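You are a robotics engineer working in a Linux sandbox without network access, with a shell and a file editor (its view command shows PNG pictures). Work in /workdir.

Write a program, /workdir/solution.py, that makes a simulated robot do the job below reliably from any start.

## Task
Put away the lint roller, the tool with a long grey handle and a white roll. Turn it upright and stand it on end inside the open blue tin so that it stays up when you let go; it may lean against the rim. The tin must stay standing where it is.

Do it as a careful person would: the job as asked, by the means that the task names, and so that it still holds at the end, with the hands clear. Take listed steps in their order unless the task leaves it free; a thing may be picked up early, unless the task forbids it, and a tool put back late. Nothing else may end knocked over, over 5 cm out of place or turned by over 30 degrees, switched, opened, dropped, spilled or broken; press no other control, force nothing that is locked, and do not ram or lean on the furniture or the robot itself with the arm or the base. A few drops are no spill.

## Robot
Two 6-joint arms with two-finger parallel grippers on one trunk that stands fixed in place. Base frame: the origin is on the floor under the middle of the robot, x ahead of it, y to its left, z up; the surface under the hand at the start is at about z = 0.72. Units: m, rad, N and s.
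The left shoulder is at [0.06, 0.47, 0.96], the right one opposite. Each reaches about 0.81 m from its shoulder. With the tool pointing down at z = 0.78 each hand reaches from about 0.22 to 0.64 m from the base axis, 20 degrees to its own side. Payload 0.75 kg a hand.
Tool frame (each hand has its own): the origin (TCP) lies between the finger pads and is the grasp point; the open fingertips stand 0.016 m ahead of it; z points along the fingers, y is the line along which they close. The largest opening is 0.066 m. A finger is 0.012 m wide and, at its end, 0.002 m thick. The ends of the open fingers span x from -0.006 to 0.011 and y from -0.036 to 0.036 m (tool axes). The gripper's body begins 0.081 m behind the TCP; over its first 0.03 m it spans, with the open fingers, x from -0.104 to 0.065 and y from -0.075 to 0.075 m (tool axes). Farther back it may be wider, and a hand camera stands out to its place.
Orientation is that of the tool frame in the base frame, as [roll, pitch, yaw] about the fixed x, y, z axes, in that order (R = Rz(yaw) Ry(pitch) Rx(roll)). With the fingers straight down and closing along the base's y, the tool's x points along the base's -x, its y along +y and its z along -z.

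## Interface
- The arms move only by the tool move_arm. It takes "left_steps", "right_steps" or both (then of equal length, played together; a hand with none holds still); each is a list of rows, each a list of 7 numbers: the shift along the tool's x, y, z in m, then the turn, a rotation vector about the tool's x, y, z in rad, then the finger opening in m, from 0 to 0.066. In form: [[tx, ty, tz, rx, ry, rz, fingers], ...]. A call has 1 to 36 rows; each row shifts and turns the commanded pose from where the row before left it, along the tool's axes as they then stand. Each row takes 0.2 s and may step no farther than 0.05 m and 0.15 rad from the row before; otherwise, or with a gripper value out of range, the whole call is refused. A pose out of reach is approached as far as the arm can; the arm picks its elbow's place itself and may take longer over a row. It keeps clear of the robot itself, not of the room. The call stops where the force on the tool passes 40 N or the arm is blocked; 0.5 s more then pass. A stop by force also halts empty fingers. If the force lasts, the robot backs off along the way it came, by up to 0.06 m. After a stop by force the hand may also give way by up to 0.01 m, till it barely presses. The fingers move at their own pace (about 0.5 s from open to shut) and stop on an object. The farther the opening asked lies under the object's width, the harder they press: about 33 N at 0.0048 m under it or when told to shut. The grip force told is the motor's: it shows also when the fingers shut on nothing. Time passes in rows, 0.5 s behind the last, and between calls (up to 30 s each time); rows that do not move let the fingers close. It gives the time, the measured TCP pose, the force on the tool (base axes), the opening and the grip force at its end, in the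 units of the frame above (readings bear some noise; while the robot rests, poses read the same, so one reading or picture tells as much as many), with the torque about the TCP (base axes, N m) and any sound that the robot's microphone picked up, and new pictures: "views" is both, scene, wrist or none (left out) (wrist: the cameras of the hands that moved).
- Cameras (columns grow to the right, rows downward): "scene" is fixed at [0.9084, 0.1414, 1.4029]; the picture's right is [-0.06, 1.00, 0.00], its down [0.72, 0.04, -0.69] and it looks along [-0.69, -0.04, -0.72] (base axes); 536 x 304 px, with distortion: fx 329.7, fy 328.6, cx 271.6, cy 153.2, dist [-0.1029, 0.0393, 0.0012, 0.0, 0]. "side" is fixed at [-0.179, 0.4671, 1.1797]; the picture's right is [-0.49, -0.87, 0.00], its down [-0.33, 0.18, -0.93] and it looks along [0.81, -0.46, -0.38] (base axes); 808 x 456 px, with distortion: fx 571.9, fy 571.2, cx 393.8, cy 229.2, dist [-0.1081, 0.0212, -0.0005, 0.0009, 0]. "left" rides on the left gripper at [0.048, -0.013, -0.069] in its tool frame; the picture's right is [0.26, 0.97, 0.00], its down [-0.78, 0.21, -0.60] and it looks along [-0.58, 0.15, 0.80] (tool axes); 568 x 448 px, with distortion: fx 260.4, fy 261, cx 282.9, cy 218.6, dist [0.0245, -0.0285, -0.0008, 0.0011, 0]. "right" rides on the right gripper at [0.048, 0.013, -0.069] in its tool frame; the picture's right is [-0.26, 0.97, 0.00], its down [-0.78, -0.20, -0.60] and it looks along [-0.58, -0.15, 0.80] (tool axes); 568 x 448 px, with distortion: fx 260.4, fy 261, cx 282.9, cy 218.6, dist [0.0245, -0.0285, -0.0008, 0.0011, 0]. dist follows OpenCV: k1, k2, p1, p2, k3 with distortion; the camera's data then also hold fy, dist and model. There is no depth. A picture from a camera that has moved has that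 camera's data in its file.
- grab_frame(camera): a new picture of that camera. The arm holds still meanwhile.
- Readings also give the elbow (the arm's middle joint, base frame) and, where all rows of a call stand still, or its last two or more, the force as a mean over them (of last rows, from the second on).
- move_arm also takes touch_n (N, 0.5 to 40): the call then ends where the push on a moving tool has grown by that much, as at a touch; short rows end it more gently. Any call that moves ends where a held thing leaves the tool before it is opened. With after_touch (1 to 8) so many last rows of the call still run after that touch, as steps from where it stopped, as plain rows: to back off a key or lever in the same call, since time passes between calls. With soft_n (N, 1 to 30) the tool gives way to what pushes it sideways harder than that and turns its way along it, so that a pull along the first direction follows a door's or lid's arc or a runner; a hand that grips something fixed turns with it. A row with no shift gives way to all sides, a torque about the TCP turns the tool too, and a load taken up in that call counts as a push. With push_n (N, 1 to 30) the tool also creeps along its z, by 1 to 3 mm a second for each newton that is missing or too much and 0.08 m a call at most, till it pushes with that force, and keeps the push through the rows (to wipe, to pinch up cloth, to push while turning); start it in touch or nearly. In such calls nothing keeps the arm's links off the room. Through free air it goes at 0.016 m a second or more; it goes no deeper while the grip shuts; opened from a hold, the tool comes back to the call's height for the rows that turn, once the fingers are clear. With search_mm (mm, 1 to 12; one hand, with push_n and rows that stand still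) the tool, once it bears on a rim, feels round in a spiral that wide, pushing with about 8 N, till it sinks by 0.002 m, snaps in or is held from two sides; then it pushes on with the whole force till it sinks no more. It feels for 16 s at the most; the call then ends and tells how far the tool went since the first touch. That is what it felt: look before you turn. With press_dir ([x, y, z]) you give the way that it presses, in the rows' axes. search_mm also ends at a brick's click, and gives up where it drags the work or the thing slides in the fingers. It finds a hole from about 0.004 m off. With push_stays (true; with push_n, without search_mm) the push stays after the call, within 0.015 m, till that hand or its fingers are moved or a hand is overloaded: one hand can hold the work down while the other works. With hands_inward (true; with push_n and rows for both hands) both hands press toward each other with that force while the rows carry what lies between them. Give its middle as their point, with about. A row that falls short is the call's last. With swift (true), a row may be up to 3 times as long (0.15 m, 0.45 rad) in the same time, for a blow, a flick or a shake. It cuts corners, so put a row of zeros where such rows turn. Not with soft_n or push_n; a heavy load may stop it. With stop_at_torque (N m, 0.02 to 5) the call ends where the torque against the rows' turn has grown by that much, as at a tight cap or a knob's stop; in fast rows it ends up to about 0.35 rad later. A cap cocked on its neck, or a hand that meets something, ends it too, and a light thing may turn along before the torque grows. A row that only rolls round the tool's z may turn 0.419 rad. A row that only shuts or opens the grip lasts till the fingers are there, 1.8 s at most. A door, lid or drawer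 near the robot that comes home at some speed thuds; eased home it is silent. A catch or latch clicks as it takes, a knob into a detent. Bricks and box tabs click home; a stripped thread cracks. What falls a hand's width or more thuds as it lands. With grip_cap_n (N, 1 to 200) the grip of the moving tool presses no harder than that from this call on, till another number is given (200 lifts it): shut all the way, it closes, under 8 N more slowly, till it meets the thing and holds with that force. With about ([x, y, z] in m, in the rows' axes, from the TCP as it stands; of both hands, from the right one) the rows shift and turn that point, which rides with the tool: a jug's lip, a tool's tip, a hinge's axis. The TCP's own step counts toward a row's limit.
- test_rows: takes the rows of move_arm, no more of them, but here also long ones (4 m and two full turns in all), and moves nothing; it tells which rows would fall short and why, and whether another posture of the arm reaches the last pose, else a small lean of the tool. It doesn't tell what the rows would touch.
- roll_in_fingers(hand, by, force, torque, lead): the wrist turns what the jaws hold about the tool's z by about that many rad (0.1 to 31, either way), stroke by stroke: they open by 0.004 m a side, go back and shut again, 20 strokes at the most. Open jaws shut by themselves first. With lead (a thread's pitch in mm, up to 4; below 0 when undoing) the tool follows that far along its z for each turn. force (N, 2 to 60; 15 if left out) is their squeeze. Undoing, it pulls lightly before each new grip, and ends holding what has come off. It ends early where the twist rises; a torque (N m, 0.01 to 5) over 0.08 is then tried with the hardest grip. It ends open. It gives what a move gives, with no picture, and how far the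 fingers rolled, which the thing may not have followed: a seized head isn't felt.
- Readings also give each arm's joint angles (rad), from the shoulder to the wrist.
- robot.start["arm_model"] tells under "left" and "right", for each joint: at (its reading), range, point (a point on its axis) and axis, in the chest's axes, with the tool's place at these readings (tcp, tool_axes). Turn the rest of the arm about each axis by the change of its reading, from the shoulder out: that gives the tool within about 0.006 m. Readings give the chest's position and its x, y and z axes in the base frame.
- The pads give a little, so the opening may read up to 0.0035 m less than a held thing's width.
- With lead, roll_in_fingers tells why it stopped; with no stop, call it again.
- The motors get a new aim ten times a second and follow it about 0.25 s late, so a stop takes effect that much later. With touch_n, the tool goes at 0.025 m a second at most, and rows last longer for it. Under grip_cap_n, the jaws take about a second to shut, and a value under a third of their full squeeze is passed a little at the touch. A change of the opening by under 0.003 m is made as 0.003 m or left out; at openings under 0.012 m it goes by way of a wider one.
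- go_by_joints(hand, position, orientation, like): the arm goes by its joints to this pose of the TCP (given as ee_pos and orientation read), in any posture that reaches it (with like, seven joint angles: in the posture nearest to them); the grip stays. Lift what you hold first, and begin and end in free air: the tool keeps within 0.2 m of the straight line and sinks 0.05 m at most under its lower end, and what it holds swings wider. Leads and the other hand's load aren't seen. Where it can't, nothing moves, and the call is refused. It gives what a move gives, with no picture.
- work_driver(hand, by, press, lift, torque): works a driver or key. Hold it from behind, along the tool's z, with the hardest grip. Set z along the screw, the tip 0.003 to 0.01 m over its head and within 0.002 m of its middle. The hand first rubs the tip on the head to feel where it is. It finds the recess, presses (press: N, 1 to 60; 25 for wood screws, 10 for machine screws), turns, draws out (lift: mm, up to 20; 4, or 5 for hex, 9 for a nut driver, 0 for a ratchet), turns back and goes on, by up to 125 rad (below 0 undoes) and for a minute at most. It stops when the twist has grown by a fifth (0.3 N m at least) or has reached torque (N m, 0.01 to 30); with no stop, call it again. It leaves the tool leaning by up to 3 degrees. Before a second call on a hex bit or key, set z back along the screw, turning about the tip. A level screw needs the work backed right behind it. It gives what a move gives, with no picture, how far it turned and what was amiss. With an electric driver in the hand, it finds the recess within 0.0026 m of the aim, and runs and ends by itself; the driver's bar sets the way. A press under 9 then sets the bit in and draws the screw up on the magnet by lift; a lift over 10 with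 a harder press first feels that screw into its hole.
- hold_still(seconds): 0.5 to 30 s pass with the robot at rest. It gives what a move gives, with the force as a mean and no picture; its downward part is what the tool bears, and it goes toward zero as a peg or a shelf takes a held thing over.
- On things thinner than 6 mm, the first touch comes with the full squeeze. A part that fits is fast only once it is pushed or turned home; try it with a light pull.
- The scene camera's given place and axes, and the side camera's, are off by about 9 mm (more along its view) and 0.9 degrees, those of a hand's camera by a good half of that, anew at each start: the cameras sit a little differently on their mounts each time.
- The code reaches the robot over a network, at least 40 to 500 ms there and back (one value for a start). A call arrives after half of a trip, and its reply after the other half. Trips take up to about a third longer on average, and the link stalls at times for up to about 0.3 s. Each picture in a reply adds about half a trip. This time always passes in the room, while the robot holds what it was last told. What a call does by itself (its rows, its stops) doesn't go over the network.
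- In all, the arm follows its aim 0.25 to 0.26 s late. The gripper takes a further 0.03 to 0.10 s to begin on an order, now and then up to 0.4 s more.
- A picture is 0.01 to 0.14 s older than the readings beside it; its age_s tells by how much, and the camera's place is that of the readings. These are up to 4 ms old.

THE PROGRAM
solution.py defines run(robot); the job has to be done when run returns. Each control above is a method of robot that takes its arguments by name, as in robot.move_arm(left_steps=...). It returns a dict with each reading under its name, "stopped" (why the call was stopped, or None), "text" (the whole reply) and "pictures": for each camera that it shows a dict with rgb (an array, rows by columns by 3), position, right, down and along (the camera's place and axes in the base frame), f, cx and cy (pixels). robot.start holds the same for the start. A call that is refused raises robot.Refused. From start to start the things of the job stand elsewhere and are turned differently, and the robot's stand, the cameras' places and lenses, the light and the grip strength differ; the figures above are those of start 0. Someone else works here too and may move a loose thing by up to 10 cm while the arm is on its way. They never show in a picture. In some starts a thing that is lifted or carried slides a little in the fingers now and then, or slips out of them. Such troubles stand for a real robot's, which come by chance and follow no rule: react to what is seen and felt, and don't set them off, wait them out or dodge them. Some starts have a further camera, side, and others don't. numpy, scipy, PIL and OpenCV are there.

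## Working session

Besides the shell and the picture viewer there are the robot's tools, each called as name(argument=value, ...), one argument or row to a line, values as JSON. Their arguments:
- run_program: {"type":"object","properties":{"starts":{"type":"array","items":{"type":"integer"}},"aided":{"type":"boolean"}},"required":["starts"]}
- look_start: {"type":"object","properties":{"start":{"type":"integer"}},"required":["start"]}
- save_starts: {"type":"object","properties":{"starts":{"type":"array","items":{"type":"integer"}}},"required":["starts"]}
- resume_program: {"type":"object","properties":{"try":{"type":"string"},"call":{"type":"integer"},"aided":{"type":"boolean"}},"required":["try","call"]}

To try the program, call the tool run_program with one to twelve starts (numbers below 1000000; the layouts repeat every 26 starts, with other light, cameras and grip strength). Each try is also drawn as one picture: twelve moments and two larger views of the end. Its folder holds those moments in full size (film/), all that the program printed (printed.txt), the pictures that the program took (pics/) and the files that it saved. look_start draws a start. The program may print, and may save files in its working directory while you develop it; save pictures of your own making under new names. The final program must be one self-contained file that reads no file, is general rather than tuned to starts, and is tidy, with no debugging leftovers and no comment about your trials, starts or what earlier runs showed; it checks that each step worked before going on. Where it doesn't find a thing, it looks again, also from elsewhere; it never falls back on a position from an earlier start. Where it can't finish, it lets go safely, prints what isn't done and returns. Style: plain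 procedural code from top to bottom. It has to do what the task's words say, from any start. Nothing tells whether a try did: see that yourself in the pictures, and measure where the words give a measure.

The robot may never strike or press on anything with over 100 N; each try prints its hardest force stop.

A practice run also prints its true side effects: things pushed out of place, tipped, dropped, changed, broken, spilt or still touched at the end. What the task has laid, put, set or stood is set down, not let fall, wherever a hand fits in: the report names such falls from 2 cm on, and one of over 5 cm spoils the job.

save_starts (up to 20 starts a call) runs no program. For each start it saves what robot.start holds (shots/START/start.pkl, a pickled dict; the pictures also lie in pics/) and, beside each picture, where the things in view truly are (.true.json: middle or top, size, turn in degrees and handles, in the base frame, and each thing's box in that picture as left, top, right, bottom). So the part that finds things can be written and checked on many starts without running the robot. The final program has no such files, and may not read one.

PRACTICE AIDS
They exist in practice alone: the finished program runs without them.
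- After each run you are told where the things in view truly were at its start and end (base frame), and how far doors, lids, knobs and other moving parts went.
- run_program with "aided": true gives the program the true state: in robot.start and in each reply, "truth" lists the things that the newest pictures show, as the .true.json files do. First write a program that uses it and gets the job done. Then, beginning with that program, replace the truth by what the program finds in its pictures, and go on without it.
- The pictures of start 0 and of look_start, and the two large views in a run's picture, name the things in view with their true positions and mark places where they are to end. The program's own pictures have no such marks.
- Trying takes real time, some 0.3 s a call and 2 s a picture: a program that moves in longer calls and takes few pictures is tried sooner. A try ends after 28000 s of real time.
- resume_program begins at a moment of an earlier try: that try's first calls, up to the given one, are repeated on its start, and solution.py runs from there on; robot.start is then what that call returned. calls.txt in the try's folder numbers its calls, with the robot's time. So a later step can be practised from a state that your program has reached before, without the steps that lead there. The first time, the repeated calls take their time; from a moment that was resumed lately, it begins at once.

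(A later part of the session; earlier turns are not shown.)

run_program(
  starts=[0],
  aided=true,
)

```text
start 0: the program ran to its end; ended at 38 s after 20 calls; force stops 2, the hardest at 40 N; side effects: none; picture: runs/003_start0/film.png
truly, at the start (base frame, m): lint roller middle [0.454, 0.186, 0.746], turned -178.0 degrees; tin pegs top [0.563, 0.044, 0.724], turned 173.0 degrees; radio tuning knob middle [0.466, 0.442, 0.776], turned to 0.0 degrees (shut 0.0, open 270.0); radio volume knob middle [0.461, 0.489, 0.776], turned to 0.0 degrees (shut 0.0, open 270.0); radio middle [0.507, 0.546, 0.816], turned -84.0 degrees; pegs tin middle [0.563, 0.044, 0.775], turned 173.0 degrees; hand vacuum power button middle [0.674, -0.371, 0.872], slid to -0.0 (shut 0.0, open 0.002); hand vacuum middle [0.666, -0.292, 0.796], turned -84.0 degrees
truly, at the end (base frame, m): lint roller middle [0.467, 0.287, 0.746], turned -163.0 degrees; pegs tin middle [0.563, 0.044, 0.775], turned 173.0 degrees; hand vacuum power button middle [0.674, -0.371, 0.872], slid to -0.0 (shut 0.0, open 0.002); hand vacuum middle [0.666, -0.292, 0.796], turned -84.0 degrees
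truly, parts that move: radio tuning knob turns from 0 (shut) to 270 (open) degrees: 0 at the start, 0 to 0 on the way, 0 at the end; radio volume knob turns from 0 (shut) to 270 (open) degrees: 0 at the start, 0 to 0 on the way, 0 at the end; hand vacuum power button slides from 0 (shut) to 2 (open) mm: -0 at the start, -0 to -0 on the way, -0 at the end
he tool passed its limit at 40 N (the readings are from after the stop) (hand on the other arm); the commanded pose is now the measured one  err [106.4 173.2  28.6] [-15.3  40.3   1.2]
     roller [0.467, 0.287, 0.746] -163.0 18 [[0.521, 0.303, 0.746]] [0.713, 0.778] tin [0.563, 0.044, 0.775]
ins0.850 t 27.7 [ 0.495  -0.1449  1.0047] [0.928, 0.53, 0.344] q [0.981, 1.22, 0.0, 0.709, 0.127, -0.908, -1.077] F [15.5, -23.1, -6.3] gap 0.0 0.0 stopped in row 7 (left hand): the force on the tool passed its limit at 40 N (the readings are from after the stop); the commanded pose is now the measured one  err [ 78.3 257.6 128.6] [-23.2  71.8   0.2]
     roller [0.467, 0.287, 0.746] -163.0 18 [[0.521, 0.303, 0.746]] [0.713, 0.778] tin [0.563, 0.044, 0.775]
ins0.800 t 29.2 [ 0.4952 -0.1463  1.0093] [0.928, 0.51, 0.349] q [0.981, 1.225, 0.0, 0.686, 0.12, -0.897, -1.094] F [-20.5, 32.6, 5.0] gap 0.0 0.0 None  err [ 60.3 287.9 196.7] [-25.4  85.1   0.3]
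     roller [0.467, 0.287, 0.746] -163.0 18 [[0.521, 0.303, 0.746]] [0.713, 0.778] tin [0.563, 0.044, 0.775]
ins0.760 t 30.8 [ 0.4955 -0.1472  1.0094] [0.93, 0.503, 0.349] q [0.979, 1.229, 0.0, 0.679, 0.112, -0.894, -1.094] F [-14.6, 21.2, 5.5] gap 0.0 0.0 None  err [ 64.7 289.6 237. ] [-25.3  86.    0.1]
     roller [0.467, 0.287, 0.746] -163.0 18 [[0.521, 0.303, 0.746]] [0.713, 0.778] tin [0.563, 0.044, 0.775]
ins0.735 t 32.2 [ 0.4953 -0.1471  1.0097] [0.932, 0.495, 0.352] q [0.979, 1.229, 0.0, 0.679, 0.11, -0.895, -1.101] F [-2.5, 5.8, 2.4] gap 0.0 0.0 None  err [ 64.3 290.6 262.2] [-25.4  85.9   0.2]
     roller [0.467, 0.287, 0.746] -163.0 18 [[0.521, 0.303, 0.746]] [0.713, 0.778] tin [0.563, 0.044, 0.775]
ins0.722 t 33.8 [ 0.4951 -0.1471  1.0103] [0.932, 0.49, 0.353] q [0.979, 1.229, 0.0, 0.679, 0.105, -0.895, -1.101] F [-8.6, 13.6, 4.9] gap 0.0 0.0 None  err [ 64.4 290.6 276. ] [-25.5  86.    0.1]
     roller [0.467, 0.287, 0.746] -163.0 18 [[0.521, 0.303, 0.746]] [0.713, 0.778] tin [0.563, 0.044, 0.775]
open t 35.7 [ 0.5081 -0.135   1.0209] [0.885, 0.508, 0.344] q [0.958, 1.229, 0.0, 0.663, 0.115, -0.913, -1.079] F [-5.9, 20.3, 6.8] gap 0.064 0.0 None 
     roller [0.467, 0.287, 0.746] -163.0 18 [[0.521, 0.303, 0.746]] [0.713, 0.778] tin [0.563, 0.044, 0.775]
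back t 37.9 [ 0.439  -0.0843  0.9419] [0.94, 0.488, 0.354] q [1.0, 1.068, 0.0, 1.297, 0.099, -1.344, -1.072] F [9.8, -15.5, -8.6] gap 0.066 0.1 None 
     roller [0.467, 0.287, 0.746] -163.0 18 [[0.521, 0.303, 0.746]] [0.713, 0.778] tin [0.563, 0.044, 0.775]
```

```bash
cd /workdir; ls runs/003_start0 runs/003_start0/pics | head -70 | tr '\n' ' '; echo; cat runs/003_start0/printed.txt | cut -c1-420 | head -60; cat runs/003_start0/calls.txt | cut -c1-200 | head -8
```

```text
runs/003_start0: calls.txt film film.png log.pkl pics printed.txt solution.py  runs/003_start0/pics: 000_left.json 000_left.png 000_right.json 000_right.png 000_scene.json 000_scene.png 000_side.json 000_side.png 005_left.json 005_left.png 005_scene.json 005_scene.png 006_left.json 006_left.png 007_left.json 007_left.png 007_scene.json 007_scene.png 008_left.json 008_left.png 008_scene.json 008_scene.png 009_left.json 009_left.png 009_scene.json 009_scene.png 013_left.json 013_left.png 013_right.json 013_right.png 013_scene.json 013_scene.png 014_left.json 014_left.png 014_right.json 014_right.png 014_scene.json 014_scene.png 015_left.json 015_left.png 015_right.json 015_right.png 015_scene.json 015_scene.png 016_left.json 016_left.png 016_right.json 016_right.png 016_scene.json 016_scene.png 017_left.json 017_left.png 017_right.json 017_right.png 017_scene.json 017_scene.png 018_left.json 018_left.png 018_right.json 018_right.png 
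start t 0.0 [0.4464 0.3178 0.9532] [3.136, -0.012, 3.141] q [0.375, 0.244, 0.0, 1.611, 0.0, 1.302, 0.375] F [0.3, -0.7, 0.7] gap 0.066 0.0 None 
     roller [0.454, 0.186, 0.746] -178.0 0 [[0.51, 0.189, 0.746]] [0.72, 0.771] tin [0.563, 0.044, 0.775]
zero t 1.1 [0.4464 0.3178 0.9532] [3.136, -0.012, 3.141] q [0.375, 0.244, 0.0, 1.611, 0.0, 1.302, 0.375] F [-4.9, 1.5, -2.3] gap 0.066 0.1 None 
     roller [0.454, 0.186, 0.746] -178.0 0 [[0.51, 0.189, 0.746]] [0.72, 0.771] tin [0.563, 0.044, 0.775]
zero t 2.4 [0.4464 0.3178 0.9532] [3.136, -0.012, 3.141] q [0.375, 0.244, 0.0, 1.611, 0.0, 1.302, 0.375] F [-4.2, 1.9, -1.6] gap 0.066 0.0 None 
     roller [0.454, 0.186, 0.746] -178.0 0 [[0.51, 0.189, 0.746]] [0.72, 0.771] tin [0.563, 0.044, 0.775]
{'stopped': None, 'text': 'left hand would fall short: row 1 (row 1: the arm is stretched; short by 0.236 m and 0.0 rad; no clear posture reaches the last pose from here)', 'left hand would fall short': 'row 1 (row 1: the arm is stretched; short by 0.236 m and 0.0 rad; no clear posture reaches the last pose from here)', 'truth': [{'name': 'lint roller', 'centre': [0.454, 0.186, 0.746], 'size': [0.217, 0.051, 0.051], 
  like [ 0.5582  0.6868  0.      1.0794 -0.      1.3754  0.6117]
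pre t 4.3 [0.5068 0.1929 0.8884] [3.131, -0.012, -3.091] q [0.555, 0.688, 0.0, 1.105, -0.002, 1.367, 0.606] F [-20.8, 13.2, -3.0] gap 0.066 0.0 None  err [-3.2  3.9 -7.6] [ 0.6  0.7 -0.2]
     roller [0.454, 0.186, 0.746] -178.0 0 [[0.51, 0.189, 0.746]] [0.72, 0.771] tin [0.563, 0.044, 0.775]
clock: 4.3
left_ee_pos: [0.5068, 0.1929, 0.8884]
left_orientation: [3.131, -0.012, -3.091]
left_wrist_force: [-20.8, 13.2, -3.0]
left_torque: [-0.1, -0.35, -0.06]
left_finger_gap: 0.066
left_grip_force: 0.0
left_joint angles: [0.555, 0.688, 0.0, 1.105, -0.002, 1.367, 0.606]
left_elbow: [0.261, 0.345, 1.1539]
right_ee_pos: [0.4028, -0.1101, 0.9523]
right_orientation: [-3.127, -0.011, -3.14]
right_wrist_force: [3.1, 3.9, 1.3]
right_torque: [-0.07, 0.08, 0.01]
right_finger_gap: 0.066
right_grip_force: 0.2
right_joint angles: [0.812, 0.529, 0.0, 1.164, -0.002, 1.466, 0.808]
right_elbow: [0.2, -0.323, 1.1892]
chest position: [0.0, -0.0001, 0.9601]
chest axes: [[1.0, 0.0, 0.0], [0.0, 1.0, 0.0], [0.0, 0.0, 1.0]]
look t 5.3 [0.5076 0.1923 0.889 ] [3.131, -0.012, -3.091] q [0.555, 0.691, 0.0, 1.098, -0.002, 1.37, 0.606] F [-20.7, 13.3, -2.5] gap 0.066 0.0 None 
     roller [0.454, 0.186, 0.746] -178.0 0 [[0.51, 0.189, 0.746]] [0.72, 0.771] tin [0.563, 0.044, 0.775]
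dict_keys(['stopped', 'text', 'clock', 'left_ee_pos', 'left_orientation', 'left_wrist_force', 'left_mean force', 'left_torque', 'left_finger_gap', 'left_grip_force', 'left_joint angles', 'left_elbow', 'right_ee_pos', 'right_orientation', 'right_wrist_force', 'right_mean force', 'right_torque', 'right_finger_gap', 'right_grip_force', 'right_joint angles', 'right_elbow', "left joints allow a turn about the tool's z of"
near t 7.2 [0.5144 0.1859 0.8102] [-3.142, 0.002, -3.084] q [0.559, 0.808, 0.0, 1.154, 0.0, 1.18, 0.616] F [5.0, -2.6, 5.0] gap 0.066 0.0 None  err [ 4.4 -3.1  4.2] [ 0.  -0.1  0.2]
     roller [0.461, 0.218, 0.747] -177.0 46 [[0.517, 0.221, 0.747]] [0.71, 0.783] tin [0.563, 0.044, 0.775]
down t 8.8 [0.5096 0.1881 0.7476] [-3.14, 0.004, -3.084] q [0.56, 0.899, 0.0, 1.206, 0.0, 1.033, 0.616] F [5.8, -2.4, 3.6] gap 0.066 0.2 None  err [-0.4 -0.9  1.6] [-0.1 -0.2  0.2]
     roller [0.467, 0.287, 0.746] -163.0 18 [[0.521, 0.303, 0.746]] [0.713, 0.778] tin [0.563, 0.044, 0.775]
shut t 10.5 [0.5079 0.1882 0.7446] [-3.138, 0.0, -3.085] q [0.56, 0.901, 0.0, 1.215, 0.005, 1.026, 0.613] F [-8.9, 5.9, 3.6] gap 0.0 26.2 None 
     roller [0.467, 0.287, 0.746] -163.0 18 [[0.521, 0.303, 0.746]] [0.713, 0.778] tin [0.563, 0.044, 0.775]
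lift t 13.4 [0.5071 0.1914 0.9228] [3.121, -0.037, -3.095] q [0.555, 0.691, 0.0, 0.984, 0.003, 1.51, 0.6] F [-1.8, 0.7, -8.0] gap 0.0 25.5 None  err [ -2.9   2.4 -23.2] [ 1.1  2.2 -0.4]
     roller [0.467, 0.287, 0.746] -163.0 18 [[0.521, 0.303, 0.746]] [0.713, 0.778] tin [0.563, 0.044, 0.775]
  like [ 0.7622  0.1497  0.      1.7977  0.0576  0.4242 -0.0768]
helper t 15.9 [ 0.4337 -0.1053  0.9741] [3.141, 0.725, -2.344] q [0.764, 0.188, 0.0, 1.792, 0.054, 0.438, -0.075] F [12.8, 12.6, 1.2] gap 0.066 0.1 None  err [ -0.5   0.9 -19.8] [-1.9  1.9  0.1]
     roller [0.467, 0.287, 0.746] -163.0 18 [[0.521, 0.303, 0.746]] [0.713, 0.778] tin [0.563, 0.044, 0.775]
  like [ 0.7027  0.5259  0.      1.5863 -0.     -0.5414 -0.    ]
over t 19.3 [0.5665 0.043  1.0024] [-3.119, 1.513, 2.463] q [0.7, 0.574, 0.0, 1.583, 0.0, -0.529, 0.0] F [17.5, -12.4, -5.0] gap 0.0 25.9 None  err [  3.5  -1.  -32.6] [2.1 2.6 0.1]
     roller [0.467, 0.287, 0.746] -163.0 18 [[0.521, 0.303, 0.746]] [0.713, 0.778] tin [0.563, 0.044, 0.775]
look t 20.3 [0.5664 0.0431 1.0026] [-3.117, 1.517, 2.466] q [0.702, 0.574, 0.0, 1.583, 0.002, -0.532, -0.002] F [17.0, -12.4, -5.3] gap 0.0 25.8 None 
     roller [0.467, 0.287, 0.746] -163.0 18 [[0.521, 0.303, 0.746]] [0.713, 0.778] tin [0.563, 0.044, 0.775]
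ins0.850 t 25.1 [ 0.4978 -0.107   1.0131] [0.971, 0.782, 0.347] q [0.97, 0.974, 0.0, 1.105, 0.223, -0.941, -0.908] F [12.4, -18.2, -6.6] gap 0.0 0.1 stopped in row 18 (left hand): the force on the tool passed its limit at 40 N (the readings are from after the stop) (hand on the other arm); the commanded pose is now the measured one  err [106.4 173.2  28.6] [-15.3  40.3   1.2]
     roller [0.467, 0.287, 0.746] -163.0 18 [[0.521, 0.303, 0.746]] [0.713, 0.778] tin [0.563, 0.044, 0.775]
ins0.850 t 27.7 [ 0.495  -0.1449  1.0047] [0.928, 0.53, 0.344] q [0.981, 1.22, 0.0, 0.709, 0.127, -0.908, -1.077] F [15.5, -23.1, -6.3] gap 0.0 0.0 stopped in row 7 (left hand): the force on the tool passed its limit at 40 N (the readings are from after the stop); the commanded pose is now the measured one  err [ 78.3 257.6 128.6] [-23.2  71.8   0.2]
     roller [0.467, 0.287, 0.746] -163.0 18 [[0.521, 0.303, 0.746]] [0.713, 0.778] tin [0.563, 0.044, 0.775]
ins0.800 t 29.2 [ 0.4952 -0.1463  1.0093] [0.928, 0.51, 0.349] q [0.981, 1.225, 0.0, 0.686, 0.12, -0.897, -1.094] F [-20.5, 32.6, 5.0] gap 0.0 0.0 None  err [ 60.3 287.9 196.7] [-25.4  85.1   0.3]
     roller [0.467, 0.287, 0.746] -163.0 18 [[0.521, 0.303, 0.746]] [0.713, 0.778] tin [0.563, 0.044, 0.775]
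ins0.760 t 30.8 [ 0.4955 -0.1472  1.0094] [0.93, 0.503, 0.349] q [0.979, 1.229, 0.0, 0.679, 0.112, -0.894, -1.094] F [-14.6, 21.2, 5.5] gap 0.0 0.0 None  err [ 64.7 289.6 237. ] [-25.3  86.    0.1]
     roller [0.467, 0.287, 0.746] -163.0 18 [[0.521, 0.303, 0.746]] [0.713, 0.778] tin [0.563, 0.044, 0.775]
ins0.735 t 32.2 [ 0.4953 -0.1471  1.0097] [0.932, 0.495, 0.352] q [0.979, 1.229, 0.0, 0.679, 0.11, -0.895, -1.101] F [-2.5, 5.8, 2.4] gap 0.0 0.0 None  err [ 64.3 290.6 262.2] [-25.4  85.9   0.2]
     roller [0.467, 0.287, 0.746] -163.0 18 [[0.521, 0.303, 0.746]] [0.713, 0.778] tin [0.563, 0.044, 0.775]
1 1.1 s move_arm
2 2.4 s move_arm
3 2.7 s test_rows
4 4.3 s go_by_joints
5 5.3 s move_arm
6 7.2 s move_arm
7 8.8 s move_arm
8 10.5 s move_arm
```

View /workdir/runs/003_start0/film.png

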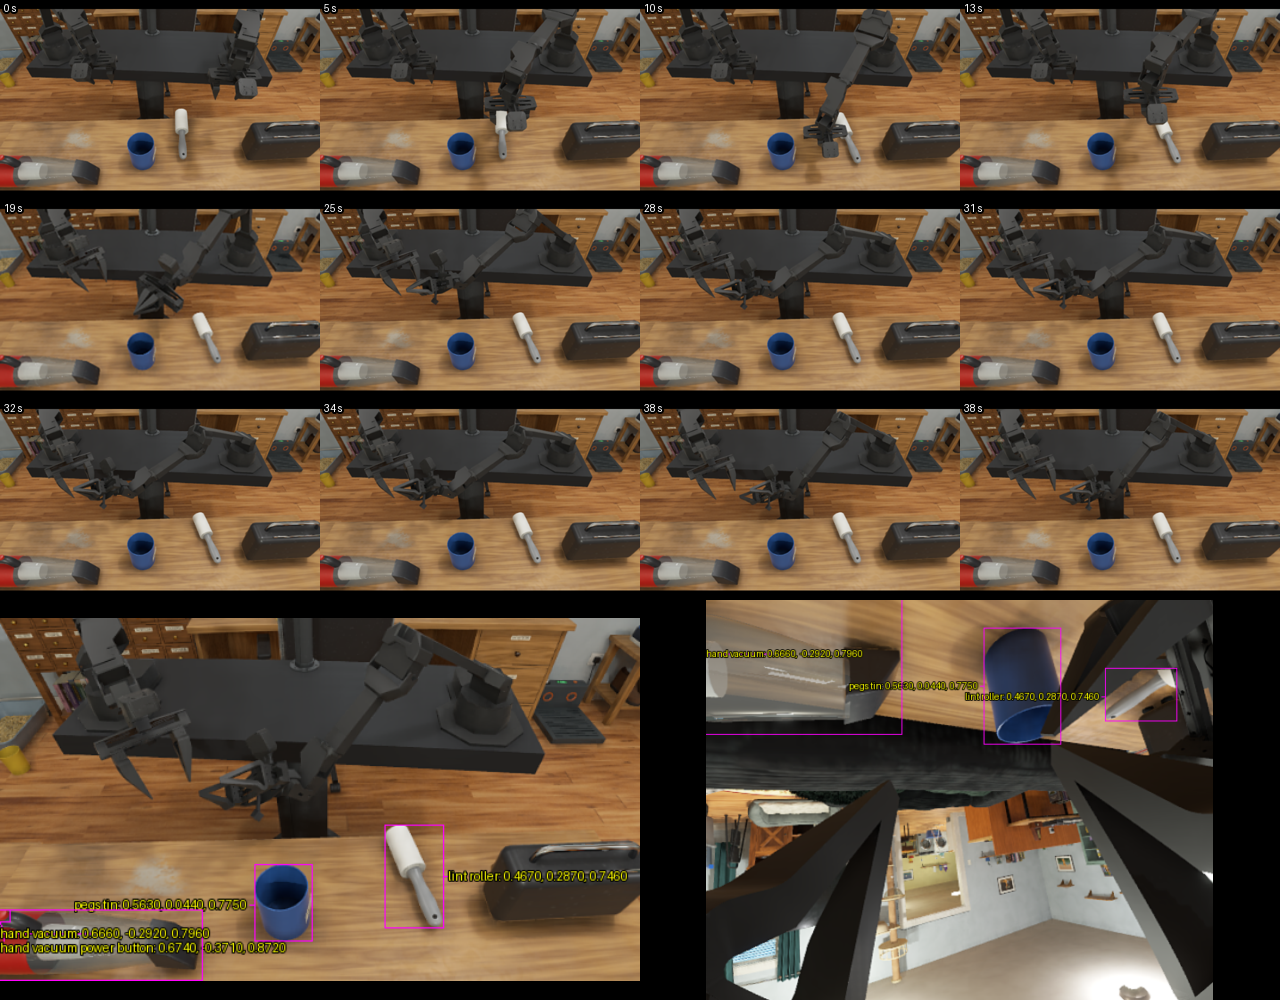

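```bash
cd /workdir; cat > solution.py <<'E'
import pickle, warnings
import numpy as np
from scipy.spatial.transform import Rotation as Rot
warnings.simplefilter('ignore')
np.set_printoptions(precision=3, suppress=True, linewidth=200)
LOG = []
def rv(v): return Rot.from_rotvec(v).as_matrix()
def unit(v): return np.asarray(v, float) / np.linalg.norm(v)
def pose(r, h): return np.array(r[h + '_ee_pos']), Rot.from_euler('xyz', r[h + '_orientation']).as_matrix()
def Ry(a): return rv([0, a, 0])
def Rz(a): return rv([0, 0, a])
SG = {'left': -1, 'right': 1}
def fk(h, q):
    A = Rz(q[0]) @ Ry(q[1]); B = A @ Ry(q[2]); R = B @ Rz(q[3]) @ Ry(q[4]) @ Rz(q[5])
    return np.array([0.06, -SG[h] * 0.47, 0.96]) + A @ [0.0595, 0, 0.3] + 0.3 * B[:, 2] + 0.2 * R[:, 2], R
def ik(h, p, R):
    w = p - 0.2 * R[:, 2] - np.array([0.06, -SG[h] * 0.47, 0.96])
    a, b, off = np.hypot(0.3, 0.0595), 0.3, np.arctan2(0.0595, 0.3)
    d = np.linalg.norm(w)
    q1 = np.arctan2(w[1], w[0])
    bend = np.arccos(np.clip((d * d - a * a - b * b) / (2 * a * b), -1, 1))
    q2 = np.arctan2(np.hypot(w[0], w[1]), w[2]) - np.arctan2(b * np.sin(bend), a + b * np.cos(bend)) - off
    q4 = bend + off
    M = (Rz(q1) @ Ry(q2 + q4)).T @ R
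    q5, q6, q7 = Rot.from_matrix(M).as_euler('ZYZ')
    if abs(q5) > np.pi / 2:
        q5, q6, q7 = q5 - np.sign(q5) * np.pi, -q6, q7 - np.sign(q7) * np.pi
    return np.array([q1, q2, q4, q5, q6, q7])
def to7(h, q): return [SG[h] * q[0], q[1], 0, q[2], SG[h] * q[3], q[4], SG[h] * q[5]]
def to6(h, a): return np.array([SG[h] * a[0], a[1], a[3], SG[h] * a[4], a[5], SG[h] * a[6]])
def run(robot):
    cmd = {}
    def log(tag, h, r, q0):
        q = to6(h, r[h + '_joint angles'])
        LOG.append((tag, h, q0, cmd[h].copy(), q, r[h + '_wrist_force'], r['stopped'], pose(r, h), r['clock']))
        p, R = fk(h, cmd[h])
        print(tag, h, r['clock'], 'cmd', cmd[h], 'cmd-meas', cmd[h] - q, 'F %.0f' % np.linalg.norm(r[h + '_wrist_force']), 'dp', np.round(1000 * (pose(r, h)[0] - p)), (r['stopped'] or '')[:110])
        if r['stopped']: cmd[h] = q
    def goj(tag, h, q):
        p, R = fk(h, q); q0 = cmd.get(h)
        try:
            r = robot.go_by_joints(hand=h, position=list(p), orientation=list(Rot.from_matrix(R).as_euler('xyz')), like=to7(h, q))
        except robot.Refused as e:
            print('refused', e); return
        cmd[h] = q; log(tag, h, r, q0)
    def mv(tag, h, q):
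        q0 = cmd[h]
        n = int(min(36, max(2, np.ceil(np.abs(q - q0).max() / 0.08), np.ceil(np.linalg.norm(fk(h, q)[0] - fk(h, q0)[0]) / 0.02))))
        P = [fk(h, q0 + (q - q0) * k / n) for k in range(n + 1)]
        rows = [list(a[1].T @ (b[0] - a[0])) + list(Rot.from_matrix(a[1].T @ b[1]).as_rotvec()) + [0.066] for a, b in zip(P, P[1:])]
        r = robot.move_arm(**{h + '_steps': rows})
        cmd[h] = q; log(tag, h, r, q0)
    def level(h, az, d, z):
        a = np.array([np.cos(az), np.sin(az), 0])
        return ik(h, np.array([0.06, -SG[h] * 0.47, z]) + d * a, np.column_stack([[0, 0, -1], np.cross(a, [0, 0, -1]), a]))
    def down(h, az, d, z, tw):
        a = np.array([np.cos(az), np.sin(az), 0])
        return ik(h, np.array([0.06, -SG[h] * 0.47, z]) + d * a, Rz(az) @ Ry(np.pi) @ Rz(tw))
    goj('park', 'right', down('right', 0.2, 0.35, 1.05, 0))
    goj('first', 'left', down('left', -0.6, 0.45, 1.0, 0.5))
    for d in (0.45, 0.53, 0.57, 0.59):
        for z in (0.95, 0.88, 0.95):
            mv('down%.2f' % d, 'left', down('left', -0.6, d, z - max(0, d - 0.53), 0.5))
    mv('up', 'left', down('left', -0.6, 0.45, 1.0, 2.0))
    for d in (0.6, 0.66, 0.72, 0.75, 0.77, 0.785, 0.795):
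        for z in (1.04, 0.98, 0.93, 1.04):
            mv('lev%.3f' % d, 'left', level('left', -0.8, d, z))
    mv('back', 'left', level('left', -0.8, 0.66, 1.04))
    for j in range(6):
        for s in (1, 1, 1, 1, -1, -1, -1, -1):
            q = cmd['left'].copy(); q[j] += 0.015 * s
            mv('j%d' % j, 'left', q)
    rng = np.random.default_rng(int(robot.start['left_ee_pos'][0] * 1e4))
    for h in ('left', 'right'):
        for k in range(14):
            az = SG[h] * rng.uniform(0.45, 0.7)
            q = level(h, az, rng.uniform(0.55, 0.72), rng.uniform(1.0, 1.1)) if k % 4 > 1 else down(h, az, rng.uniform(0.35, 0.52), rng.uniform(0.96, 1.02), rng.uniform(-1, 1))
            q[3] += rng.uniform(-0.15, 0.15)
            mv('rnd', h, q)
        goj('park', h, down(h, SG[h] * 0.2, 0.35, 1.05, 0))
    pickle.dump(LOG, open('log.pkl', 'wb'))
E
```

```text
(no output)
```

run_program(
  starts=[9,11,12],
)

```text
start 9: the program ran to its end; ended at 230 s after 122 calls; force stops 5, the hardest at 40 N; side effects: none; picture: runs/004_start9/film.png
truly, at the start (base frame, m): lint roller middle [0.482, 0.274, 0.746], turned 134.0 degrees; tin pegs top [0.533, -0.079, 0.724], turned 89.0 degrees; pegs tin middle [0.533, -0.079, 0.775], turned 89.0 degrees; radio tuning knob middle [0.595, 0.439, 0.776], turned to 0.0 degrees (shut 0.0, open 270.0)
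truly, at the end (base frame, m): lint roller middle [0.482, 0.274, 0.746], turned 134.0 degrees; tin pegs top [0.533, -0.079, 0.724], turned 89.0 degrees; hand vacuum power button middle [0.563, -0.441, 0.872], slid to -0.0 (shut 0.0, open 0.002); hand vacuum middle [0.571, -0.361, 0.796], turned -95.0 degrees; radio tuning knob middle [0.595, 0.439, 0.776], turned to 0.0 degrees (shut 0.0, open 270.0); radio middle [0.655, 0.533, 0.816], turned -95.0 degrees; pegs tin middle [0.533, -0.079, 0.775], turned 89.0 degrees
truly, parts that move: radio tuning knob turns from 0 (shut) to 270 (open) degrees: 0 at the start, 0 to 0 on the way, 0 at the end; hand vacuum power button slides from 0 (shut) to 2 (open) mm: -0 at the start, -0 to -0 on the way, -0 at the end
26  0.083] cmd-meas [-0.    -0.023 -0.026  0.006  0.025 -0.003] F 9 dp [ -1.  -1. -17.] 
rnd left 174.1 cmd [-0.593  0.318  1.377 -0.081  1.446  0.084] cmd-meas [ 0.006  0.021 -0.033 -0.004  0.022 -0.003] F 20 dp [-5.  1. -1.] 
park left 175.4 cmd [-0.2   -0.031  1.641  0.     1.532  0.   ] cmd-meas [ 0.004 -0.036  0.002  0.002  0.008 -0.005] F 17 dp [  4.  -3. -12.] 
rnd right 178.3 cmd [ 0.668  0.151  1.703  0.033  1.287 -0.455] cmd-meas [ 0.01  -0.018  0.003 -0.009 -0.013  0.001] F 7 dp [ 0. -3. -6.] 
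rnd right 181.0 cmd [ 0.503  0.545  0.922  0.029  1.675 -0.642] cmd-meas [-0.001 -0.041  0.014 -0.008 -0.014 -0.008] F 29 dp [ -0.   3. -16.] 
rnd right 187.3 cmd [ 0.465  0.334  1.779 -0.027 -0.543  0.   ] cmd-meas [-0.003 -0.066  0.006 -0.001 -0.023 -0.005] F 20 dp [  5.   4. -41.] 
rnd right 188.8 cmd [ 0.485  0.137  2.012  0.081 -0.579  0.   ] cmd-meas [ 0.003 -0.057  0.005  0.004 -0.024 -0.005] F 18 dp [  6.   2. -34.] 
rnd right 194.5 cmd [ 0.477  0.241  1.489 -0.062  1.412  0.55 ] cmd-meas [-0.003 -0.026 -0.007 -0.01  -0.003  0.005] F 19 dp [ -3.   2. -13.] 
rnd right 198.0 cmd [ 0.682  0.011  1.755 -0.032  1.375 -0.528] cmd-meas [ 0.012 -0.055  0.006 -0.013 -0.013  0.006] F 18 dp [  2.  -1. -18.] 
rnd right 204.0 cmd [ 0.516  0.193  2.027 -0.1   -0.65   0.   ] cmd-meas [-0.001 -0.016  0.001  0.005 -0.023 -0.01 ] F 8 dp [  1.   2. -13.] 
rnd right 206.3 cmd [ 0.468  0.513  1.466  0.052 -0.408  0.   ] cmd-meas [-0.003 -0.023 -0.019 -0.002 -0.003 -0.005] F 20 dp [ -1.   2. -26.] 
rnd right 212.0 cmd [ 0.564  0.378  1.237 -0.032  1.526  0.618] cmd-meas [ 0.005 -0.074  0.001 -0.009 -0.005  0.009] F 10 dp [  2.  -1. -34.] 
rnd right 214.4 cmd [0.696 0.153 1.697 0.036 1.292 0.027] cmd-meas [ 0.012 -0.06   0.011 -0.009 -0.015  0.003] F 19 dp [  2.  -2. -20.] 
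rnd right 219.7 cmd [ 0.538  0.165  1.948 -0.147 -0.542  0.   ] cmd-meas [-0.003 -0.044  0.009  0.    -0.022 -0.009] F 11 dp [  5.   5. -25.] 
rnd right 221.4 cmd [ 0.692  0.374  1.853  0.026 -0.656  0.   ] cmd-meas [ 0.003 -0.019 -0.013 -0.005 -0.019 -0.005] F 16 dp [  0.  -2. -21.] 
rnd right 227.1 cmd [0.514 0.131 1.708 0.032 1.302 0.411] cmd-meas [ 0.003 -0.057 -0.013 -0.01   0.003  0.01 ] F 10 dp [ -3.  -1. -26.] 
rnd right 228.4 cmd [ 0.583  0.177  1.542 -0.136  1.422  0.628] cmd-meas [ 0.007 -0.02  -0.015 -0.017  0.001  0.01 ] F 19 dp [ -3.  -1. -13.] 
park right 229.8 cmd [ 0.2   -0.031  1.641 -0.     1.532 -0.   ] cmd-meas [-0.004 -0.034 -0.     0.003  0.008 -0.003] F 17 dp [  4.   1. -12.]

start 11: the program ran to its end; ended at 218 s after 122 calls; force stops 5, the hardest at 40 N; side effects: none; picture: runs/004_start11/film.png
truly, at the start (base frame, m): lint roller middle [0.508, 0.169, 0.746], turned -29.0 degrees; tin pegs top [0.505, -0.081, 0.724], turned 28.0 degrees; pegs tin middle [0.505, -0.081, 0.775], turned 28.0 degrees
truly, at the end (base frame, m): lint roller middle [0.523, 0.119, 0.746], turned -32.0 degrees; tin pegs top [0.505, -0.081, 0.724], turned 28.0 degrees; hand vacuum power button middle [0.594, -0.462, 0.872], slid to -0.0 (shut 0.0, open 0.002); hand vacuum middle [0.597, -0.382, 0.796], turned -92.0 degrees; radio volume knob middle [0.634, 0.414, 0.776], turned to 0.0 degrees (shut 0.0, open 270.0); radio tuning knob middle [0.632, 0.367, 0.776], turned to 0.0 degrees (shut 0.0, open 270.0); radio middle [0.687, 0.464, 0.816], turned -92.0 degrees; pegs tin middle [0.505, -0.081, 0.775], turned 28.0 degrees
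truly, parts that move: hand vacuum power button slides from 0 (shut) to 2 (open) mm: -0 at the start, -0 to -0 on the way, -0 at the end; radio tuning knob turns from 0 (shut) to 270 (open) degrees: 0 at the start, 0 to 0 on the way, 0 at the end; radio volume knob turns from 0 (shut) to 270 (open) degrees: 0 at the start, 0 to 0 on the way, 0 at the end
  1.511 -0.344] cmd-meas [-0.001 -0.022 -0.031  0.013  0.027 -0.011] F 9 dp [ -1.  -2. -19.] 
rnd left 164.0 cmd [-0.599  0.471  1.119 -0.037  1.552 -0.601] cmd-meas [-0.004  0.019 -0.038  0.007  0.03  -0.009] F 24 dp [-2.  2. -1.] 
park left 165.4 cmd [-0.2   -0.031  1.641  0.     1.532  0.   ] cmd-meas [ 0.006 -0.036  0.004  0.    -0.002  0.002] F 17 dp [  3.  -3. -12.] 
rnd right 167.8 cmd [0.476 0.274 1.473 0.093 1.395 0.002] cmd-meas [ 0.005 -0.024 -0.007  0.002 -0.008 -0.003] F 18 dp [ -1.  -4. -12.] 
rnd right 170.8 cmd [ 0.489  0.512  1.039 -0.142  1.591  0.943] cmd-meas [ 0.006 -0.022 -0.01  -0.009  0.003  0.004] F 26 dp [ -1.  -1. -14.] 
rnd right 176.4 cmd [ 0.493  0.679  1.223 -0.065 -0.332 -0.   ] cmd-meas [ 0.001 -0.028  0.012 -0.018 -0.016  0.009] F 9 dp [  4.  -0. -17.] 
rnd right 177.8 cmd [ 0.541  0.566  1.346 -0.094 -0.341 -0.   ] cmd-meas [ 0.002 -0.071  0.014 -0.005 -0.015 -0.   ] F 25 dp [  8.   3. -46.] 
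rnd right 183.0 cmd [0.688 0.323 1.342 0.102 1.476 0.182] cmd-meas [ 0.007 -0.066  0.009 -0.006  0.001  0.002] F 8 dp [  5.   1. -27.] 
rnd right 183.9 cmd [ 0.7    0.296  1.358 -0.039  1.488  0.321] cmd-meas [ 0.005 -0.072  0.025 -0.016 -0.006  0.007] F 17 dp [  5.   5. -25.] 
rnd right 189.4 cmd [ 0.573  0.638  1.329  0.077 -0.396  0.   ] cmd-meas [-0.005 -0.027  0.001 -0.009 -0.021  0.002] F 19 dp [  0.   3. -23.] 
rnd right 191.2 cmd [ 0.605  0.444  1.766 -0.125 -0.64   0.   ] cmd-meas [ 0.003 -0.067  0.017 -0.017 -0.02   0.   ] F 20 dp [  7.   0. -38.] 
rnd right 197.4 cmd [ 0.477  0.551  1.001 -0.087  1.59  -0.99 ] cmd-meas [-0.005 -0.03   0.004 -0.    -0.003 -0.009] F 27 dp [ -0.   3. -14.] 
rnd right 200.2 cmd [ 0.693  0.002  1.798 -0.069  1.342 -0.184] cmd-meas [ 0.004 -0.057  0.02  -0.006 -0.011  0.004] F 18 dp [  4.   3. -15.] 
rnd right 205.8 cmd [ 0.549  0.291  1.909  0.138 -0.628  0.   ] cmd-meas [-0.008 -0.021  0.015 -0.016 -0.019  0.014] F 8 dp [  2.   5. -11.] 
rnd right 206.7 cmd [ 0.542  0.358  1.78  -0.002 -0.567  0.   ] cmd-meas [-0.006 -0.024 -0.004 -0.021 -0.005  0.009] F 17 dp [  0.   2. -17.] 
rnd right 212.3 cmd [0.619 0.057 1.67  0.036 1.414 0.849] cmd-meas [-0.002 -0.063  0.005 -0.004 -0.003 -0.004] F 9 dp [  2.   3. -22.] 
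rnd right 216.5 cmd [ 0.648  0.498  1.071 -0.089  1.573 -0.552] cmd-meas [ 0.002 -0.031  0.006 -0.007 -0.007 -0.006] F 25 dp [  1.   1. -14.] 
park right 217.9 cmd [ 0.2   -0.031  1.641 -0.     1.532 -0.   ] cmd-meas [-0.006 -0.036  0.006  0.005 -0.006  0.003] F 17 dp [  3.   2. -11.]

start 12: the program ran to its end; ended at 249 s after 122 calls; force stops 2, the hardest at 40 N; side effects: none; picture: runs/004_start12/film.png
truly, at the start (base frame, m): lint roller middle [0.581, 0.238, 0.746], turned -147.0 degrees; tin pegs top [0.613, -0.085, 0.724], turned -80.0 degrees; pegs tin middle [0.613, -0.085, 0.775], turned -80.0 degrees; hand vacuum power button middle [0.576, -0.445, 0.872], slid to -0.0 (shut 0.0, open 0.002); hand vacuum middle [0.583, -0.365, 0.796], turned -95.0 degrees
truly, at the end (base frame, m): lint roller middle [0.665, 0.192, 0.746], turned -155.0 degrees; tin pegs top [0.613, -0.085, 0.724], turned -80.0 degrees; hand vacuum power button middle [0.576, -0.445, 0.872], slid to -0.0 (shut 0.0, open 0.002); hand vacuum middle [0.583, -0.365, 0.796], turned -95.0 degrees; radio tuning knob middle [0.678, 0.38, 0.776], turned to 0.0 degrees (shut 0.0, open 270.0); radio volume knob middle [0.682, 0.426, 0.776], turned to 0.0 degrees (shut 0.0, open 270.0); radio middle [0.738, 0.474, 0.816], turned -95.0 degrees
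truly, parts that move: hand vacuum power button slides from 0 (shut) to 2 (open) mm: -0 at the start, -0 to -0 on the way, -0 at the end; radio tuning knob turns from 0 (shut) to 270 (open) degrees: 0 at the start, 0 to 0 on the way, 0 at the end; radio volume knob turns from 0 (shut) to 270 (open) degrees: 0 at the start, 0 to 0 on the way, 0 at the end
58] cmd-meas [-0.004 -0.006 -0.039  0.014  0.035 -0.014] F 11 dp [ -3.  -0. -14.] 
rnd left 191.5 cmd [-0.533  0.226  1.52  -0.081  1.396  0.847] cmd-meas [-0.006  0.018 -0.019  0.008  0.022 -0.001] F 1 dp [0. 1. 2.] 
park left 193.1 cmd [-0.2   -0.031  1.641  0.     1.532  0.   ] cmd-meas [ 0.001 -0.034  0.004  0.005  0.007 -0.012] F 17 dp [  4.  -2. -11.] 
rnd right 196.2 cmd [ 0.477  0.439  1.237  0.134  1.465 -0.835] cmd-meas [ 0.004 -0.024 -0.011  0.005  0.006 -0.008] F 22 dp [  1.  -3. -14.] 
rnd right 197.8 cmd [ 0.676  0.565  0.942 -0.062  1.634 -0.884] cmd-meas [ 0.008 -0.035  0.015 -0.008 -0.003 -0.004] F 30 dp [  4.   0. -13.] 
rnd right 204.3 cmd [ 0.536  0.41   1.8   -0.143 -0.639  0.   ] cmd-meas [-0.003 -0.073  0.023 -0.01  -0.014  0.016] F 20 dp [  6.   5. -38.] 
rnd right 206.1 cmd [ 0.698  0.282  1.995 -0.047 -0.706  0.   ] cmd-meas [ 0.012 -0.065  0.023  0.009 -0.018 -0.002] F 19 dp [ 10.   1. -31.] 
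rnd right 212.2 cmd [ 0.654  0.387  1.324 -0.07   1.431 -0.307] cmd-meas [ 0.003 -0.027  0.001 -0.004  0.005 -0.005] F 22 dp [  1.   1. -12.] 
rnd right 213.7 cmd [ 0.585  0.205  1.607 -0.013  1.33  -0.532] cmd-meas [-0.    -0.067  0.019  0.001 -0.002 -0.005] F 21 dp [  4.   2. -22.] 
rnd right 219.3 cmd [ 0.521  0.161  1.933 -0.01  -0.523  0.   ] cmd-meas [-0.003 -0.066  0.018 -0.015 -0.013  0.021] F 19 dp [  9.   5. -32.] 
rnd right 221.3 cmd [ 0.678  0.357  1.863 -0.037 -0.65   0.   ] cmd-meas [ 0.008 -0.03   0.004 -0.002 -0.013  0.   ] F 16 dp [  6.  -2. -19.] 
rnd right 227.2 cmd [ 0.528  0.243  1.512 -0.133  1.386 -0.663] cmd-meas [ 0.001 -0.069  0.002 -0.002  0.009 -0.007] F 11 dp [  2.   2. -29.] 
rnd right 229.0 cmd [ 0.485  0.274  1.438  0.116  1.43  -0.328] cmd-meas [-0.002 -0.038  0.007  0.01   0.001 -0.002] F 18 dp [  3.   0. -15.] 
rnd right 234.9 cmd [ 0.59   0.348  1.803 -0.028 -0.581  0.   ] cmd-meas [ 0.004 -0.026  0.018 -0.014 -0.016  0.005] F 8 dp [  6.  -0. -11.] 
rnd right 236.8 cmd [ 0.662  0.649  1.42  -0.015 -0.498  0.   ] cmd-meas [ 0.004 -0.03   0.006 -0.017 -0.006  0.009] F 22 dp [  5.  -2. -19.] 
rnd right 242.2 cmd [ 0.691  0.218  1.599 -0.126  1.325 -0.77 ] cmd-meas [ 0.01  -0.07   0.025 -0.006  0.002 -0.002] F 20 dp [  7.   2. -22.] 
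rnd right 246.8 cmd [0.591 0.59  0.846 0.001 1.706 0.703] cmd-meas [ 0.001 -0.035  0.013 -0.001 -0.004  0.005] F 33 dp [  3.   1. -14.] 
park right 248.6 cmd [ 0.2   -0.031  1.641 -0.     1.532 -0.   ] cmd-meas [-0.004 -0.04   0.007 -0.    -0.007 -0.007] F 20 dp [  3.   2. -11.]
```

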